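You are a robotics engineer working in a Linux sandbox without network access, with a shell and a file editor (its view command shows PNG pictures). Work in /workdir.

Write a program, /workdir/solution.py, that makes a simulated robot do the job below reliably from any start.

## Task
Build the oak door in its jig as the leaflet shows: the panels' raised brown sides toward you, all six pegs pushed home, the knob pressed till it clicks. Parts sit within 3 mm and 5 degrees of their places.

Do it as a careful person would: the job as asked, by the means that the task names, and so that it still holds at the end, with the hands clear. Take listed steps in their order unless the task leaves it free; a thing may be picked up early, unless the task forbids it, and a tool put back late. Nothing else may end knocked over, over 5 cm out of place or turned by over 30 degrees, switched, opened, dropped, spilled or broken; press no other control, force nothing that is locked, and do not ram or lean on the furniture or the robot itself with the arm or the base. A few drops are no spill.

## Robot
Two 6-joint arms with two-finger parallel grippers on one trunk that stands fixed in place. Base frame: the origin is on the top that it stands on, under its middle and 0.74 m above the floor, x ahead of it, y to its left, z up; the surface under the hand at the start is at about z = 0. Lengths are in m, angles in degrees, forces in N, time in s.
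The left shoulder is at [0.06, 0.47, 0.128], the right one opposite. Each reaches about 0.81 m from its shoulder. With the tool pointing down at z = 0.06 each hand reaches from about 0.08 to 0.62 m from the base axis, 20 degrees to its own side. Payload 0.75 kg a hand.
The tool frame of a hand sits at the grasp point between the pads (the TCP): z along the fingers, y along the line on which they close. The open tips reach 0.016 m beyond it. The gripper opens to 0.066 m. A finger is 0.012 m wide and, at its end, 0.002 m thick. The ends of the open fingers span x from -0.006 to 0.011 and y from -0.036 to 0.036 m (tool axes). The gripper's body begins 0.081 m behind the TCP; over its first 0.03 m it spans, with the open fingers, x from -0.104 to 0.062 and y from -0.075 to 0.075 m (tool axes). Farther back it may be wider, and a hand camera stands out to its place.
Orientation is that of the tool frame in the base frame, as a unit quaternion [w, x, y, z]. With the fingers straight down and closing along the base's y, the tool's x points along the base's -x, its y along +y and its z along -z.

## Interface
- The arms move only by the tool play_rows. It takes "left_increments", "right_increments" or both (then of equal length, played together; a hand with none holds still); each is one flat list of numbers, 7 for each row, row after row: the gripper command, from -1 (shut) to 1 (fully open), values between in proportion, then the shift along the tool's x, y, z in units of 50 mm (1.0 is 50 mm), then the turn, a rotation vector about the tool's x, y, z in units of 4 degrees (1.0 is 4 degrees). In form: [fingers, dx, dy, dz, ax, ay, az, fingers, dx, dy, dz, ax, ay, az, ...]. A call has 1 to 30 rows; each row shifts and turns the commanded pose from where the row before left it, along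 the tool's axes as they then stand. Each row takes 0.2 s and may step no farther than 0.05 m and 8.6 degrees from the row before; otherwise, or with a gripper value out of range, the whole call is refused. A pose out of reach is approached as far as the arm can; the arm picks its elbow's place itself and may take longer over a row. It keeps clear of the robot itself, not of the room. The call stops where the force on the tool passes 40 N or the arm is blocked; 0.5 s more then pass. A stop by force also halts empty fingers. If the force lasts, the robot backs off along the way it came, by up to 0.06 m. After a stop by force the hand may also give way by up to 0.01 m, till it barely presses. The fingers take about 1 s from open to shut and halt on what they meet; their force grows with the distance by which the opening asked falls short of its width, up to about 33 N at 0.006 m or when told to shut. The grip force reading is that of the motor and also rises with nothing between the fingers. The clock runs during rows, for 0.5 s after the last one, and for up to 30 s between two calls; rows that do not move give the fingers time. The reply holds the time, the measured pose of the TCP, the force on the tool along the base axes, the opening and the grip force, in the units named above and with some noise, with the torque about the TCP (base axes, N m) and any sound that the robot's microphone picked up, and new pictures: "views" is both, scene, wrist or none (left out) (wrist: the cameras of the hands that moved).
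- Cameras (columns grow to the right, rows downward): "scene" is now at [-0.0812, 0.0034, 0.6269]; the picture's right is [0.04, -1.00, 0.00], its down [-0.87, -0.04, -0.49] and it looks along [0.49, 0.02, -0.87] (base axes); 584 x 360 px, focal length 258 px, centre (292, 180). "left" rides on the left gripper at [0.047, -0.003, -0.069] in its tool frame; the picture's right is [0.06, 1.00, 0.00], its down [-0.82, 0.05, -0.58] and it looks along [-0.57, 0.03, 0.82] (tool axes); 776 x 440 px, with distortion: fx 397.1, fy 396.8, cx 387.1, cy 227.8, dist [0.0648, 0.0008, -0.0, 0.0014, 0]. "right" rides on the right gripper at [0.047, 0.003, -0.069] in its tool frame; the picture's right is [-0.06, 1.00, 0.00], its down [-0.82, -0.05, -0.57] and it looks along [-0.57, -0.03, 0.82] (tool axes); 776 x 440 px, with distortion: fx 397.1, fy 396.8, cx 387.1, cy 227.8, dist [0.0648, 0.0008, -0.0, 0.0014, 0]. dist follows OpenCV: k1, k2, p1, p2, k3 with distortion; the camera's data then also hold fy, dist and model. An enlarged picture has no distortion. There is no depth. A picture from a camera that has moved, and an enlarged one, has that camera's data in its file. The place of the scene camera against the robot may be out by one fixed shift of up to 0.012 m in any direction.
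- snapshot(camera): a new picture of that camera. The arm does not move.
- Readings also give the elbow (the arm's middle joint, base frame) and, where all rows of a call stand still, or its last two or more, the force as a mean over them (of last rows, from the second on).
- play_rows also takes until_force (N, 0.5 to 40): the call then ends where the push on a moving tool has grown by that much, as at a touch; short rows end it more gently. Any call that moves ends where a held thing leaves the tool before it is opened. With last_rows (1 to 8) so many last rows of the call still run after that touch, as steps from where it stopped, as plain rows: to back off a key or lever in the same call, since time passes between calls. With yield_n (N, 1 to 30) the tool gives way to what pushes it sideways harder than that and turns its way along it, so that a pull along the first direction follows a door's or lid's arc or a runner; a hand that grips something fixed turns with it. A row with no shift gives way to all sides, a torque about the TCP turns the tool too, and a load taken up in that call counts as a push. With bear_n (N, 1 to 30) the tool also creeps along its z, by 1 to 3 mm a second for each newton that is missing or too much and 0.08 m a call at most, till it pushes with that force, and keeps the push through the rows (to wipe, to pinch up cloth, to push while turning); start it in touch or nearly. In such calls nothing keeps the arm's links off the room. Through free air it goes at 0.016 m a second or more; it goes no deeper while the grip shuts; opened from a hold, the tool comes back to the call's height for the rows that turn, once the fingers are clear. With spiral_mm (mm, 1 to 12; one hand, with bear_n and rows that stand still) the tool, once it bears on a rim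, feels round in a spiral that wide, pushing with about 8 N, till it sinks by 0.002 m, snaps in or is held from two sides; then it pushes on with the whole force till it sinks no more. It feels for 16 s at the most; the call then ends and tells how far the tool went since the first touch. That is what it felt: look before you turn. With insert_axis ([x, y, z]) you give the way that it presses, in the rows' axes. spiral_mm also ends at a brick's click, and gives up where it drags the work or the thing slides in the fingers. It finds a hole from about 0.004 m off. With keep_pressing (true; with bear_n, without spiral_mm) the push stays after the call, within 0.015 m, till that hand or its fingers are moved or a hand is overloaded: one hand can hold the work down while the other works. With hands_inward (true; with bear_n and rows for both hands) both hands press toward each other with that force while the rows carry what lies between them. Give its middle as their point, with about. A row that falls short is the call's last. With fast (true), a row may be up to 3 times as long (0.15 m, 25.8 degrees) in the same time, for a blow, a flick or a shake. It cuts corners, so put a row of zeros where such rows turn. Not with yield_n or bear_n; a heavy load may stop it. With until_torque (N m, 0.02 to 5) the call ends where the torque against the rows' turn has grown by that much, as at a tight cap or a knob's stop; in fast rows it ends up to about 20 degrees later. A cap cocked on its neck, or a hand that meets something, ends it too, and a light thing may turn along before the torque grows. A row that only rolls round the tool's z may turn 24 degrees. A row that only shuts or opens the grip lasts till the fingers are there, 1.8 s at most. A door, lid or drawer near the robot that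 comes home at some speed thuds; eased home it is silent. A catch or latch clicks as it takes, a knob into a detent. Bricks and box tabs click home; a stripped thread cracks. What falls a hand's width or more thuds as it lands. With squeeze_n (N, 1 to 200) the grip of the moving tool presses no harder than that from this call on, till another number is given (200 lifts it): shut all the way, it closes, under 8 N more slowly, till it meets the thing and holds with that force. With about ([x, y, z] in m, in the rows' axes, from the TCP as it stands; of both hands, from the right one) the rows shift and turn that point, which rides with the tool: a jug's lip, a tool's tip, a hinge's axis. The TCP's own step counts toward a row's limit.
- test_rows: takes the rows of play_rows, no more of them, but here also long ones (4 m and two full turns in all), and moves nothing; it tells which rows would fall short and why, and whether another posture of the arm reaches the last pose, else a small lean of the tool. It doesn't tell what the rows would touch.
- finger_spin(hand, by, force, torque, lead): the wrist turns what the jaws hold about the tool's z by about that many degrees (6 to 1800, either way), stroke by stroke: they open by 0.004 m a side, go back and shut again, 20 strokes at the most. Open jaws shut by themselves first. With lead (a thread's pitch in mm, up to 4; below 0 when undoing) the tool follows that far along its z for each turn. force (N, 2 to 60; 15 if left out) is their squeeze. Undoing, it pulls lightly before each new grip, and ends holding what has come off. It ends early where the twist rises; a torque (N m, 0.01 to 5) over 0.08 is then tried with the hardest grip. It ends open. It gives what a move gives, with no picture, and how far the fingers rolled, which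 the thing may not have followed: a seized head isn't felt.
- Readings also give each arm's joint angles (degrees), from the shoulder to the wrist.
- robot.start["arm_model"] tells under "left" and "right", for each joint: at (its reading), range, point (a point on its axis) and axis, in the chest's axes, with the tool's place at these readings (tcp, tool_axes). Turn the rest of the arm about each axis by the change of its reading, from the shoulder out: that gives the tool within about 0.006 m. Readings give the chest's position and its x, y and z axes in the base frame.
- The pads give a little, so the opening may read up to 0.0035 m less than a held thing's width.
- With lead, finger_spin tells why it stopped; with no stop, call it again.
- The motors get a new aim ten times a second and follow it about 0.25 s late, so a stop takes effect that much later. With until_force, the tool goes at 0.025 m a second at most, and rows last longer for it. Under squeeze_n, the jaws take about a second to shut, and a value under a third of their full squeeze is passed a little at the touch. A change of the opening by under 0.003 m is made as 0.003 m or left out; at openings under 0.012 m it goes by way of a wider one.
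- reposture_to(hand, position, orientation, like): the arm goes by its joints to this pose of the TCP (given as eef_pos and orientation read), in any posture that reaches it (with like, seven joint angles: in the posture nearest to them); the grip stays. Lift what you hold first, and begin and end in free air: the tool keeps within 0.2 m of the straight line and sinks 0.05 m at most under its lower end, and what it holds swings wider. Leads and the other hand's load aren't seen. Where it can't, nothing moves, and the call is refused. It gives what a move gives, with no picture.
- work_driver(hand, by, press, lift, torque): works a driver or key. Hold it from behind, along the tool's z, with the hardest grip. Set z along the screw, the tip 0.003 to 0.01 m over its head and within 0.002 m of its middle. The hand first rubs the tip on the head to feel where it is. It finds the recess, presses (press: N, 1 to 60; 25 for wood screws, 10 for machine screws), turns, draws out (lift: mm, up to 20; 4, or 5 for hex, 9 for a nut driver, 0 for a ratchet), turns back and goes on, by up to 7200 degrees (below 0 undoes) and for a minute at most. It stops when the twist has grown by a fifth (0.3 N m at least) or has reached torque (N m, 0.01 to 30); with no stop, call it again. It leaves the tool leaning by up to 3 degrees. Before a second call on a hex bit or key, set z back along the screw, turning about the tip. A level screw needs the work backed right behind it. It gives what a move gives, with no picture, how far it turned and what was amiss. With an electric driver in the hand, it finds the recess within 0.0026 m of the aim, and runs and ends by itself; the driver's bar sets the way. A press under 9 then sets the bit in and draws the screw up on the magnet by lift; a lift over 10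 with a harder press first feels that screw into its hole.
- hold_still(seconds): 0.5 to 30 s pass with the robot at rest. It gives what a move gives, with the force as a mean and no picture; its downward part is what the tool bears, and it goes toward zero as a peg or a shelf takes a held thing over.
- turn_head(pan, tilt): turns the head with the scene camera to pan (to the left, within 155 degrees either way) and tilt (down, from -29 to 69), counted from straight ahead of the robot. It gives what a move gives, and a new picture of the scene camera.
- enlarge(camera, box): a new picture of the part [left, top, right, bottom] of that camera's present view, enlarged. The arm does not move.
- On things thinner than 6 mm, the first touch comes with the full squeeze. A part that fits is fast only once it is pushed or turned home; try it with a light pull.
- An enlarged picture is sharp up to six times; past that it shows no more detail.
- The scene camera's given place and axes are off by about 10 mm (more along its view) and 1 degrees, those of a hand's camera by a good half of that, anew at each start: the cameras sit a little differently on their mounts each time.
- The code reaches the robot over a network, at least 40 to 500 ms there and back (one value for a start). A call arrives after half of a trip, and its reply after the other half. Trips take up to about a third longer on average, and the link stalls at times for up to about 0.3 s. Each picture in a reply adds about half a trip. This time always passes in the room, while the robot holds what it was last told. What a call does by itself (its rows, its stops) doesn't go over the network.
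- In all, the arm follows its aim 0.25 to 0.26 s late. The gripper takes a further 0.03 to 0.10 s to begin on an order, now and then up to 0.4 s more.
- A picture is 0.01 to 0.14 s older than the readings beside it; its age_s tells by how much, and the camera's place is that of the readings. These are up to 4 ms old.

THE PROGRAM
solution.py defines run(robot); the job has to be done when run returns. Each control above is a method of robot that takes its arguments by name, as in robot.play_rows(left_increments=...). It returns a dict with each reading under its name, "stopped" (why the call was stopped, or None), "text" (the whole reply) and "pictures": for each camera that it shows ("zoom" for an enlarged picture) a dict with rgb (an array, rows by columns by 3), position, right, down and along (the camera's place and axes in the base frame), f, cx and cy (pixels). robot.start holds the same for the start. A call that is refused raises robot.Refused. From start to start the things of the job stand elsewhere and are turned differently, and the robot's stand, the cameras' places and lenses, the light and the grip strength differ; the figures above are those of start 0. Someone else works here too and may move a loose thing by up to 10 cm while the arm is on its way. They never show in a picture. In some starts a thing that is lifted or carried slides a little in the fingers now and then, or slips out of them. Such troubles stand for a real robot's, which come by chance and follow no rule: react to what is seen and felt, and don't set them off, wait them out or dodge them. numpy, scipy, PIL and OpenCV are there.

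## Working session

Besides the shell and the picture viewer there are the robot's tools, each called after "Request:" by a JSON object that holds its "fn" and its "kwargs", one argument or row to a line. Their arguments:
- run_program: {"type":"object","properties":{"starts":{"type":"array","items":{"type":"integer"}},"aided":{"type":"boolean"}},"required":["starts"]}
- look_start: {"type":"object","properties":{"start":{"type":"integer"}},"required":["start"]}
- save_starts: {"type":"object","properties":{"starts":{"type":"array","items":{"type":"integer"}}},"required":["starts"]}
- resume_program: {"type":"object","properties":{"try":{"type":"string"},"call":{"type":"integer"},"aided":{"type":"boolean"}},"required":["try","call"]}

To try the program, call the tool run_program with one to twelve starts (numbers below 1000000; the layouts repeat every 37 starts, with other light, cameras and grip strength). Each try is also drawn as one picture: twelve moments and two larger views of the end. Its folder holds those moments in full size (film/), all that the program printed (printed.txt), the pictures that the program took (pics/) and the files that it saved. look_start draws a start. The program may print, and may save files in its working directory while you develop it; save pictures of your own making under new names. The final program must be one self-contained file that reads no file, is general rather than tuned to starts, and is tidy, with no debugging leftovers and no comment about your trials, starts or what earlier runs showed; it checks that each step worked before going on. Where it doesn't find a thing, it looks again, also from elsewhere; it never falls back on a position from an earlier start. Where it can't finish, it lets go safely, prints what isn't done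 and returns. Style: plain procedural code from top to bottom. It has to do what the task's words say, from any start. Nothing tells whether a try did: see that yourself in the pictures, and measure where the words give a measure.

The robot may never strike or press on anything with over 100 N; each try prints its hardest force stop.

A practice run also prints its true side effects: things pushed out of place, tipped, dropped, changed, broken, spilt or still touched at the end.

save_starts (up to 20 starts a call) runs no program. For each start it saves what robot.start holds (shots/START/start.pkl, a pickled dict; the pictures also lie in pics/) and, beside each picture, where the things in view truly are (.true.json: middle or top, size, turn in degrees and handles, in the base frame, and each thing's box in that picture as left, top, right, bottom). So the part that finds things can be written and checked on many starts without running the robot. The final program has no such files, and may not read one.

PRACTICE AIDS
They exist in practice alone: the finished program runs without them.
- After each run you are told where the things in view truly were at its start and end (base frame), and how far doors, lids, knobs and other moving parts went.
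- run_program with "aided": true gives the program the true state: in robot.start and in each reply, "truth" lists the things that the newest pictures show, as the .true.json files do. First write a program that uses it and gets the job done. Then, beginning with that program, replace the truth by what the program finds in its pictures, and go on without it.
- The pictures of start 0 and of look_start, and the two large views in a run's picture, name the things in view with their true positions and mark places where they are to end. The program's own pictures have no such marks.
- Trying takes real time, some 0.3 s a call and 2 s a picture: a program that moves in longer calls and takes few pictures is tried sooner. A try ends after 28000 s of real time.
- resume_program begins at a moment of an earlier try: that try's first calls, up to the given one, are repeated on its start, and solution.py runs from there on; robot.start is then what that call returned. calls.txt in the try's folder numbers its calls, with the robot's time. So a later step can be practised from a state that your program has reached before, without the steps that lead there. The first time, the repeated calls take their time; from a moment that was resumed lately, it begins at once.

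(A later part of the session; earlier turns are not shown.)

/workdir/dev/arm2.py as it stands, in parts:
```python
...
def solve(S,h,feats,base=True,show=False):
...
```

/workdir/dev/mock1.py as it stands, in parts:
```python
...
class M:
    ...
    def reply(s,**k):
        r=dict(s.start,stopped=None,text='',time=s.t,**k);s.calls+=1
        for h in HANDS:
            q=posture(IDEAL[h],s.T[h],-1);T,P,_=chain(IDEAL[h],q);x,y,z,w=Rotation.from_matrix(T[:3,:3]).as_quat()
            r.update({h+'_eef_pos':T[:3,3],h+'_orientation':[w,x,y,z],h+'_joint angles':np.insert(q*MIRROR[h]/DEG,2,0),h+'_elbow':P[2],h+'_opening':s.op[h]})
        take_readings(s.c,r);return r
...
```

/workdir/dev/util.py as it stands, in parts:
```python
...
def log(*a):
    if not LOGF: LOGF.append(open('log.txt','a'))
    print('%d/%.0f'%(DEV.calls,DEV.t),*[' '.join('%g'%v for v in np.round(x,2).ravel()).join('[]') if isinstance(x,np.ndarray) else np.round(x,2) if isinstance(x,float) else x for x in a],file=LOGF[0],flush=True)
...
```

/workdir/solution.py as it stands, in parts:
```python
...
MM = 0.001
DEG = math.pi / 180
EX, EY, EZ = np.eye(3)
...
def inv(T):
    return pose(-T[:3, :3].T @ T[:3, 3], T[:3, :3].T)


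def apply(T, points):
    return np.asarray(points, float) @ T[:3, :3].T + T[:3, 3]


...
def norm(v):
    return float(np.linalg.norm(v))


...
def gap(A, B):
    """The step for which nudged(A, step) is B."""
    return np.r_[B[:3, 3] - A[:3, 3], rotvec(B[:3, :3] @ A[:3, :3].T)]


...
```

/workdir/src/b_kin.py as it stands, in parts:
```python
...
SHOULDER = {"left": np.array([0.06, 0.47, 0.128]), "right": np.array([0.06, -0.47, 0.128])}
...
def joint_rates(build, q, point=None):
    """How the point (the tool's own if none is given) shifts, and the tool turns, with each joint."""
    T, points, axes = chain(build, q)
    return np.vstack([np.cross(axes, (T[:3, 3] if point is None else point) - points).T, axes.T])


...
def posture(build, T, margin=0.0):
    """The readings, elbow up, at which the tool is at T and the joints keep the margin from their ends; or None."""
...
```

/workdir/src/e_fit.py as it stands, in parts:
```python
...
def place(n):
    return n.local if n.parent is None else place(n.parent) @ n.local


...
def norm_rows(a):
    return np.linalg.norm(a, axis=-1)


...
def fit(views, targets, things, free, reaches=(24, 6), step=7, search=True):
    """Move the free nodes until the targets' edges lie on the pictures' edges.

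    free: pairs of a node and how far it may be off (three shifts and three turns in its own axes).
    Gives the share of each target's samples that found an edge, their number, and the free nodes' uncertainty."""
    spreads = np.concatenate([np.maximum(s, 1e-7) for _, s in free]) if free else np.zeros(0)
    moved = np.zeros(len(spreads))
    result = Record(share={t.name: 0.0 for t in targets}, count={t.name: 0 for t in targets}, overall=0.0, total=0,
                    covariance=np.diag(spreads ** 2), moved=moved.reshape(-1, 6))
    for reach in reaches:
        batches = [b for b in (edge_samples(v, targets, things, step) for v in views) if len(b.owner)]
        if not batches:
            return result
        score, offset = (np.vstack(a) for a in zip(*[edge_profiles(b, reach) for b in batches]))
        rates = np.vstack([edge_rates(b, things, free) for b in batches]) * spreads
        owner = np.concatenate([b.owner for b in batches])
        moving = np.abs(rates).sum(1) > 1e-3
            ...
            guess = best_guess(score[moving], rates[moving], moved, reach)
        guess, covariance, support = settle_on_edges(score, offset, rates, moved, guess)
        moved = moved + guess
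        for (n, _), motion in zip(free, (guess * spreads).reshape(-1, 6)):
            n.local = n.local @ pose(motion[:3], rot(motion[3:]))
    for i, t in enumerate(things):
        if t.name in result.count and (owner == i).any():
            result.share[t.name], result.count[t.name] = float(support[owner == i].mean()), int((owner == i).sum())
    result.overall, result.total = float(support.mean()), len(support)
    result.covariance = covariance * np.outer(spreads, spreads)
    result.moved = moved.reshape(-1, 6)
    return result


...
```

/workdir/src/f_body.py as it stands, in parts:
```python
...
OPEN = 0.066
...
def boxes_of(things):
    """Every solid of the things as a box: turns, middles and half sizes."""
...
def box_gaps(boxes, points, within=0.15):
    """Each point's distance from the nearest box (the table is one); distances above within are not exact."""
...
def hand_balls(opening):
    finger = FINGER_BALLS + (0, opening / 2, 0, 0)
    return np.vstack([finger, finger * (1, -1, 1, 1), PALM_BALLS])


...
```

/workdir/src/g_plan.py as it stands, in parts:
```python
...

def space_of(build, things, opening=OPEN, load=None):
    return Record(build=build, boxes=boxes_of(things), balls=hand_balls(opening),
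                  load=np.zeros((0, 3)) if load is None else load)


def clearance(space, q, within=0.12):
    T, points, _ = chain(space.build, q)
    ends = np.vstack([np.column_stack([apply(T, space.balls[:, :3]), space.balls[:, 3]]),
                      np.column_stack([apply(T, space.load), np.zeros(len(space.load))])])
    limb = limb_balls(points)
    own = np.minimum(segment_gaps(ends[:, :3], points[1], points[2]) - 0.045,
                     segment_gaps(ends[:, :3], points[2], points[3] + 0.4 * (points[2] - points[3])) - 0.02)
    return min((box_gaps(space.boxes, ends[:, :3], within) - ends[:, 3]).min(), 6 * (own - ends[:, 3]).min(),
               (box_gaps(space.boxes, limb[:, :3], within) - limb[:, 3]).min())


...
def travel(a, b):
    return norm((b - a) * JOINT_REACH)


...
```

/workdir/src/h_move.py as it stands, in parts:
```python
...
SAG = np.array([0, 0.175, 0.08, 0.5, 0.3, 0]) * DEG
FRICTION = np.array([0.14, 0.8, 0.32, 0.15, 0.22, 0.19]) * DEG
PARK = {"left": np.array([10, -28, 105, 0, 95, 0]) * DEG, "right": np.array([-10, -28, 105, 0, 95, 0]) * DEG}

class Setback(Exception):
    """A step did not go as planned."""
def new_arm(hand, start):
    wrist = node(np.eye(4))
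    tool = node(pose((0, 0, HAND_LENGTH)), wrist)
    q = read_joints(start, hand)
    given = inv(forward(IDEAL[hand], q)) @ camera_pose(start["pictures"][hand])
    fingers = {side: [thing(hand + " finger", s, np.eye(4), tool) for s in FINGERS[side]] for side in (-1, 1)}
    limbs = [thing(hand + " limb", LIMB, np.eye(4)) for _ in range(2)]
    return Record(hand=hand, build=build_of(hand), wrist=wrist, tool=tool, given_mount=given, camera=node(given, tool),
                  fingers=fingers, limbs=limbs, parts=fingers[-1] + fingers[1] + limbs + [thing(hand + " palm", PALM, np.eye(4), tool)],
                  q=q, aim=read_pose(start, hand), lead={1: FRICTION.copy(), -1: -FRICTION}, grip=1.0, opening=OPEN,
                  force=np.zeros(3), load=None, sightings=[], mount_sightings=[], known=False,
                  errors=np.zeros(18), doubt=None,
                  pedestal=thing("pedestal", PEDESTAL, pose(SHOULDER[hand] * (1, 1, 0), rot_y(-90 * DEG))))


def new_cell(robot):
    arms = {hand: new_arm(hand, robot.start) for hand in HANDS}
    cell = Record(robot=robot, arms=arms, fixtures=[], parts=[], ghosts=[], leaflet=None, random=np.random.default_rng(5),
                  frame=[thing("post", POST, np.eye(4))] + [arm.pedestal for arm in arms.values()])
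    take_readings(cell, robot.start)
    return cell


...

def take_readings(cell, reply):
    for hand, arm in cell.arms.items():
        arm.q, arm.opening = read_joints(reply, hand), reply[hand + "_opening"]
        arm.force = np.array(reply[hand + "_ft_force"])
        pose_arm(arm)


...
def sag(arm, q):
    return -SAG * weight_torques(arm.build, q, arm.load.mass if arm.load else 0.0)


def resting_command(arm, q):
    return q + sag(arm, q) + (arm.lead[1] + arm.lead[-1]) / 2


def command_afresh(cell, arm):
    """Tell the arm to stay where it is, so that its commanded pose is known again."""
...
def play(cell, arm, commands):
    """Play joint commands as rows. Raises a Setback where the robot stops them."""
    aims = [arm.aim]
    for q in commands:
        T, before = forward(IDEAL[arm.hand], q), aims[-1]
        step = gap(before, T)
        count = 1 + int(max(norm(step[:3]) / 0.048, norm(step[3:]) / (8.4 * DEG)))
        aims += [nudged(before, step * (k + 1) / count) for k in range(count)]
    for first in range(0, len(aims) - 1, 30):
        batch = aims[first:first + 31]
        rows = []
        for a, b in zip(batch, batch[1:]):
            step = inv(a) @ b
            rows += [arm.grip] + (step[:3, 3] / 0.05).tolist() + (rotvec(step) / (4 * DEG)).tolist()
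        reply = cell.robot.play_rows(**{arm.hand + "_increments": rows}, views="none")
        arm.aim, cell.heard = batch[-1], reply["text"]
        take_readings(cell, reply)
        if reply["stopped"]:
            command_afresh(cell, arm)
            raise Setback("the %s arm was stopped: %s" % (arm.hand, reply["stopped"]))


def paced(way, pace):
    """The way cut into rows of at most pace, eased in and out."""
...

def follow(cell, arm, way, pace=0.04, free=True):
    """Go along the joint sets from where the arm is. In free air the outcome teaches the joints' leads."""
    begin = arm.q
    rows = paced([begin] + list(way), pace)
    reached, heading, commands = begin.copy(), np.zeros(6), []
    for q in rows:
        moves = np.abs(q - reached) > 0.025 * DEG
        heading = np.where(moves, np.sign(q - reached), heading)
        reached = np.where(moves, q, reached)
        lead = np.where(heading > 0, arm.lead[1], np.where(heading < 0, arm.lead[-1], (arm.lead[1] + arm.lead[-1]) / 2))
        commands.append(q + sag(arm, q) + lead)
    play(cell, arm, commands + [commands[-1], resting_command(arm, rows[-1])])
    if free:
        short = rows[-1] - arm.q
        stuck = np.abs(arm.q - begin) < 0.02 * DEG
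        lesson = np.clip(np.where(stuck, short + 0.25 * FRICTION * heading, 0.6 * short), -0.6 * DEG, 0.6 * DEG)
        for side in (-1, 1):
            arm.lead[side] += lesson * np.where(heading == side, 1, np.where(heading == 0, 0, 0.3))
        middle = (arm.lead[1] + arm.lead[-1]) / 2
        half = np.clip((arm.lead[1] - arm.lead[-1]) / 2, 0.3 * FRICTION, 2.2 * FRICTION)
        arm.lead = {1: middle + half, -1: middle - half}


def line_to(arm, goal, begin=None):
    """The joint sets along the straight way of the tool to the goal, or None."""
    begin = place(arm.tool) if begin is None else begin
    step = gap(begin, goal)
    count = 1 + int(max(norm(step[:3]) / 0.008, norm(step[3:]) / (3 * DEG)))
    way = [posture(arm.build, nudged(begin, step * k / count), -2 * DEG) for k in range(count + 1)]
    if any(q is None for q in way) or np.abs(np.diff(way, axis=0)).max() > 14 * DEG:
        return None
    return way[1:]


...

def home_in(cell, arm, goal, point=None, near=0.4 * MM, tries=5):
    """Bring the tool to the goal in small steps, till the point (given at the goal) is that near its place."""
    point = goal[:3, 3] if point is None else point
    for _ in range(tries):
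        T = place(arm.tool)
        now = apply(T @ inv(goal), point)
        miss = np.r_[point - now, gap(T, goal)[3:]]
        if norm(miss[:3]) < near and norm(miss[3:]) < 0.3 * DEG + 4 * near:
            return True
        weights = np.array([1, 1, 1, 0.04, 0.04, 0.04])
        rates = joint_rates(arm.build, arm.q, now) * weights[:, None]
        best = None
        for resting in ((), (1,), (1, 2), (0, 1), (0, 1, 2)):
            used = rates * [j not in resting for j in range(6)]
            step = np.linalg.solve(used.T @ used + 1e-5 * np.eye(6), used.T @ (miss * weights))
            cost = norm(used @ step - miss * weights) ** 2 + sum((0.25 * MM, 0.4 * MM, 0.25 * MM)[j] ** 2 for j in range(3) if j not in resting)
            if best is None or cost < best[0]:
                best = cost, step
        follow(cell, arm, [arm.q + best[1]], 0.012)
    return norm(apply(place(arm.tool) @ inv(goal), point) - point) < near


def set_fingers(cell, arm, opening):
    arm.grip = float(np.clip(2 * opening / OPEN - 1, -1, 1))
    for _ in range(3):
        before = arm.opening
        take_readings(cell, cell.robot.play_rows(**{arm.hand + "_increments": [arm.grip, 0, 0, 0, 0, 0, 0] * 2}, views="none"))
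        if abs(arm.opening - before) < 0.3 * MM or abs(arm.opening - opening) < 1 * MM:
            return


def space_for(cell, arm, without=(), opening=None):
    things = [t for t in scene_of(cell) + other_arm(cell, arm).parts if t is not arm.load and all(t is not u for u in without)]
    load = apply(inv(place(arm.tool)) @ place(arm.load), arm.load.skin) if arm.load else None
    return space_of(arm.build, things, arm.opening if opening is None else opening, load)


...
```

```bash
cd /workdir && cp -r src /tmp/src_014 && python3 - <<'E'
import re
def sub(f,a,b,n=1):
    s=open('src/'+f).read(); assert s.count(a)>=1,(f,a); 
    if n==1: assert s.count(a)==1,(f,a,s.count(a))
    open('src/'+f,'w').write(s.replace(a,b))
# ---- planning: own base keep-out, barred postures
sub('g_plan.py','''def space_of(build, things, opening=OPEN, load=None):
    return Record(build=build, boxes=boxes_of(things), balls=hand_balls(opening),
                  load=np.zeros((0, 3)) if load is None else load)
''','''def space_of(arm, things, opening=OPEN, load=None):
    return Record(build=arm.build, shoulder=SHOULDER[arm.hand], barred=arm.barred, boxes=boxes_of(things),
                  balls=hand_balls(opening), load=np.zeros((0, 3)) if load is None else load)


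def mount_gaps(shoulder, points):
    """How far the points are outside the zone round an arm's mount, from which the robot keeps its hand."""
    p = points - shoulder * (1, 1, 0)
    plate = norm_rows(np.maximum(np.abs(p + 0.018 * EX) - (0.092, 0.064, 0.061), 0))
    return np.minimum(plate, np.hypot(norm_rows(p[:, :2]), np.maximum(p[:, 2] - 0.149, 0)) - 0.009) - 0.05
''')
sub('g_plan.py','''    return min((box_gaps(space.boxes, ends[:, :3], within) - ends[:, 3]).min(), 6 * (own - ends[:, 3]).min(),
               (box_gaps(space.boxes, limb[:, :3], within) - limb[:, 3]).min())
''','''    hand = len(space.balls)
    own[:hand] = np.minimum(own[:hand], mount_gaps(space.shoulder, ends[:hand, :3]))
    return min((box_gaps(space.boxes, ends[:, :3], within) - ends[:, 3]).min(), 6 * (own - ends[:, 3]).min(),
               (box_gaps(space.boxes, limb[:, :3], within) - limb[:, 3]).min(), *[travel(q, b) - 0.03 for b in space.barred])
''')
# ---- moving
sub('h_move.py','''FRICTION = np.array([0.14, 0.8, 0.32, 0.15, 0.22, 0.19]) * DEG
''','''GIVE = np.array([0.3, 0.17, 0.14, 0.75, 0.42, 1.5]) * DEG
FRICTION = np.array([0.14, 0.8, 0.32, 0.15, 0.22, 0.19]) * DEG
''')
sub('h_move.py','''force=np.zeros(3), load=None, sightings=[], mount_sightings=[], known=False,
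                  errors=np.zeros(18), doubt=None,''','''force=np.zeros(3), load=None, hold=None, barred=[], sightings=[], mount_sightings=[], known=False,
                  errors=np.zeros(18), doubt=None,''')
sub('h_move.py','''ghosts=[], leaflet=None, random=np.random.default_rng(5),
                  frame=''','''rails=[], ghosts=[], leaflet=None, clicks=0, cleared=False,
                  random=np.random.default_rng(5), frame=''')
sub('h_move.py','''def take_readings(cell, reply):
''','''def take_readings(cell, reply):
    cell.clicks += any(line.startswith("heard") and "click" in line for line in reply["text"].splitlines())
''')
sub('h_move.py','''        arm.aim, cell.heard = batch[-1], reply["text"]
''','''        arm.aim = batch[-1]
''')
s=open('src/h_move.py').read()
a=s.index('def follow(');b=s.index('def line_to(')
s=s[:a]+'''def follow(cell, arm, way, pace=0.04, free=True, boost=0.0):
    """Go along the joint sets from where the arm is, with boost more on the commands. Gives how far the joints fell short."""
    begin = arm.q
    rows = paced([begin] + list(way), pace)
    reached, heading, commands = begin.copy(), np.zeros(6), []
    for q in rows:
        moves = np.abs(q - reached) > 0.025 * DEG
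        heading = np.where(moves, np.sign(q - reached), heading)
        reached = np.where(moves, q, reached)
        lead = np.where(heading > 0, arm.lead[1], np.where(heading < 0, arm.lead[-1], (arm.lead[1] + arm.lead[-1]) / 2))
        commands.append(q + sag(arm, q) + lead + boost)
    play(cell, arm, commands + [commands[-1], resting_command(arm, rows[-1])])
    short = rows[-1] - arm.q
    if free and travel(rows[-1], arm.q) > 0.03:
        log("held back", rows[-1] / DEG, short / DEG)
        arm.barred.append(rows[-1])
        command_afresh(cell, arm)
        raise Setback("the %s arm was held back" % arm.hand)
    if free:
        learn_leads(arm, heading, short, np.abs(arm.q - begin) < 0.02 * DEG)
    return short


def learn_leads(arm, heading, short, stuck):
    """Mend the joints' leads by the outcome of a move through free air."""
    lesson = np.clip(np.where(stuck, short + 0.25 * FRICTION * heading, 0.6 * short), -0.6 * DEG, 0.6 * DEG)
    for side in (-1, 1):
        arm.lead[side] += lesson * np.where(heading == side, 1, np.where(heading == 0, 0, 0.3))
    middle = np.clip((arm.lead[1] + arm.lead[-1]) / 2, -1.2 * DEG, 1.2 * DEG)
    half = np.clip((arm.lead[1] - arm.lead[-1]) / 2, 0.3 * FRICTION, 2.2 * FRICTION)
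    arm.lead = {1: middle + half, -1: middle - half}


def relax(cell, arm):
    """Stop pushing on whatever the hand touches."""
    play(cell, arm, [resting_command(arm, arm.q)])


def push(cell, arm, goal, point, force):
    """Hold the tool at the goal, and make it push at the point with that force (a vector)."""
    q = posture(arm.build, goal, -2 * DEG)
    if q is None:
        raise Setback("the %s arm can't push there" % arm.hand)
    bend = GIVE * (force @ joint_rates(arm.build, q, point)[:3])
    lead = (arm.lead[1] - arm.lead[-1]) / 2 * np.clip(bend / (0.2 * DEG), -1, 1)
    play(cell, arm, [resting_command(arm, q) + bend + lead] * 2)


'''+s[b:]
a=s.index('def home_in(');b=s.index('def set_fingers(')
s=s[:a]+'''def miss_of(arm, goal, point):
    """The shift at the point (given at the goal), and the turn, that the tool lacks to be at the goal."""
    T = place(arm.tool)
    return np.r_[point - apply(T @ inv(goal), point), gap(T, goal)[3:]]


def step_toward(arm, goal, point, weights):
    """The joint set for a small step to the goal. Large joints that would add more error than they mend stay at rest."""
    miss = miss_of(arm, goal, point)
    rates, best = weights @ joint_rates(arm.build, arm.q, point - miss[:3]), None
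    for resting in ((), (0,), (1,), (1, 2), (0, 1), (0, 1, 2)):
        used = rates * [j not in resting for j in range(6)]
        step = np.linalg.solve(used.T @ used + 1e-5 * np.eye(6), used.T @ weights @ miss)
        cost = norm(used @ step - weights @ miss) ** 2 + sum(LANDING[j] ** 2 for j in range(3) if j not in resting)
        if best is None or cost < best[0]:
            best = cost, step
    return arm.q + best[1]


def miss_weights(lever, axis=None):
    """Weighs a turn as the shift that it makes at that distance, and a shift along the axis lightly."""
    weights = np.diag([1, 1, 1, lever, lever, lever], 0).astype(float)
    if axis is not None:
        weights[:3, :3] -= 0.7 * np.outer(axis, axis)
    return weights


def home_in(cell, arm, goal, point, weights, near, tries):
    """Bring the tool to the goal in small steps, till the point (given at the goal) is that near its place."""
    for _ in range(tries):
        if norm(weights @ miss_of(arm, goal, point)) < near:
            return
        follow(cell, arm, [step_toward(arm, goal, point, weights)], 0.012)


'''+s[b:]
s=s.replace('''PARK = {"left"''','''LANDING = np.array([0.45, 0.55, 0.35]) * MM
PARK = {"left"''').replace("np.diag([1, 1, 1, lever, lever, lever], 0).astype(float)","np.diag([1.0, 1.0, 1.0, lever, lever, lever])")
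s=s.replace('space_of(arm.build, things, arm.opening','space_of(arm, things, arm.opening')
open('src/h_move.py','w').write(s)
# ---- fit: weakest direction
sub('e_fit.py','''overall=0.0, total=0,
                    covariance''','''overall=0.0, weakest=0.0, total=0,
                    covariance''')
sub('e_fit.py','''    result.overall, result.total = float(support.mean()), len(support)
''','''    result.overall, result.total = float(support.mean()), len(support)
    offered, found = (30 * np.eye(len(spreads)) + r.T @ r for r in (rates, rates[support]))
    result.weakest = float(np.linalg.eigvals(np.linalg.solve(offered, found)).real.min())
''')
E
grep -n "\.share\|\.count\b\|\.moved\|fit(.*\[\])" src/*.py dev/exp1.py | cut -c1-160; python3 -c "
import pickle;s=pickle.load(open('/workdir/shots/0/start.pkl','rb'));print(s.keys())"
```

```text
src/e_fit.py:236:        if t.name in result.count and (owner == i).any():
src/e_fit.py:237:            result.share[t.name], result.count[t.name] = float(support[owner == i].mean()), int((owner == i).sum())
src/e_fit.py:242:    result.moved = moved.reshape(-1, 6)
src/k_seek.py:252:        doubts = [(tried.count((k, side)) + abs(o[i]), k, side) for k, o in enumerate(odds) for i, side in enumerate((-1, 1))
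src/k_seek.py:254:                  and place(rails[k])[2, 1] * side > -0.5 and tried.count((k, side)) < 2]
dict_keys(['stopped', 'text', 'time', 'left_eef_pos', 'left_orientation', 'left_ft_force', 'left_moment', 'left_opening', 'left_finger_force', 'left_joint angles', 'left_elbow', 'right_eef_pos', 'right_orientation', 'right_ft_force', 'right_moment', 'right_opening', 'right_finger_force', 'right_joint angles', 'right_elbow', 'chest position', 'chest axes', 'head pan, tilt', 'pictures', 'arm_model'])
```

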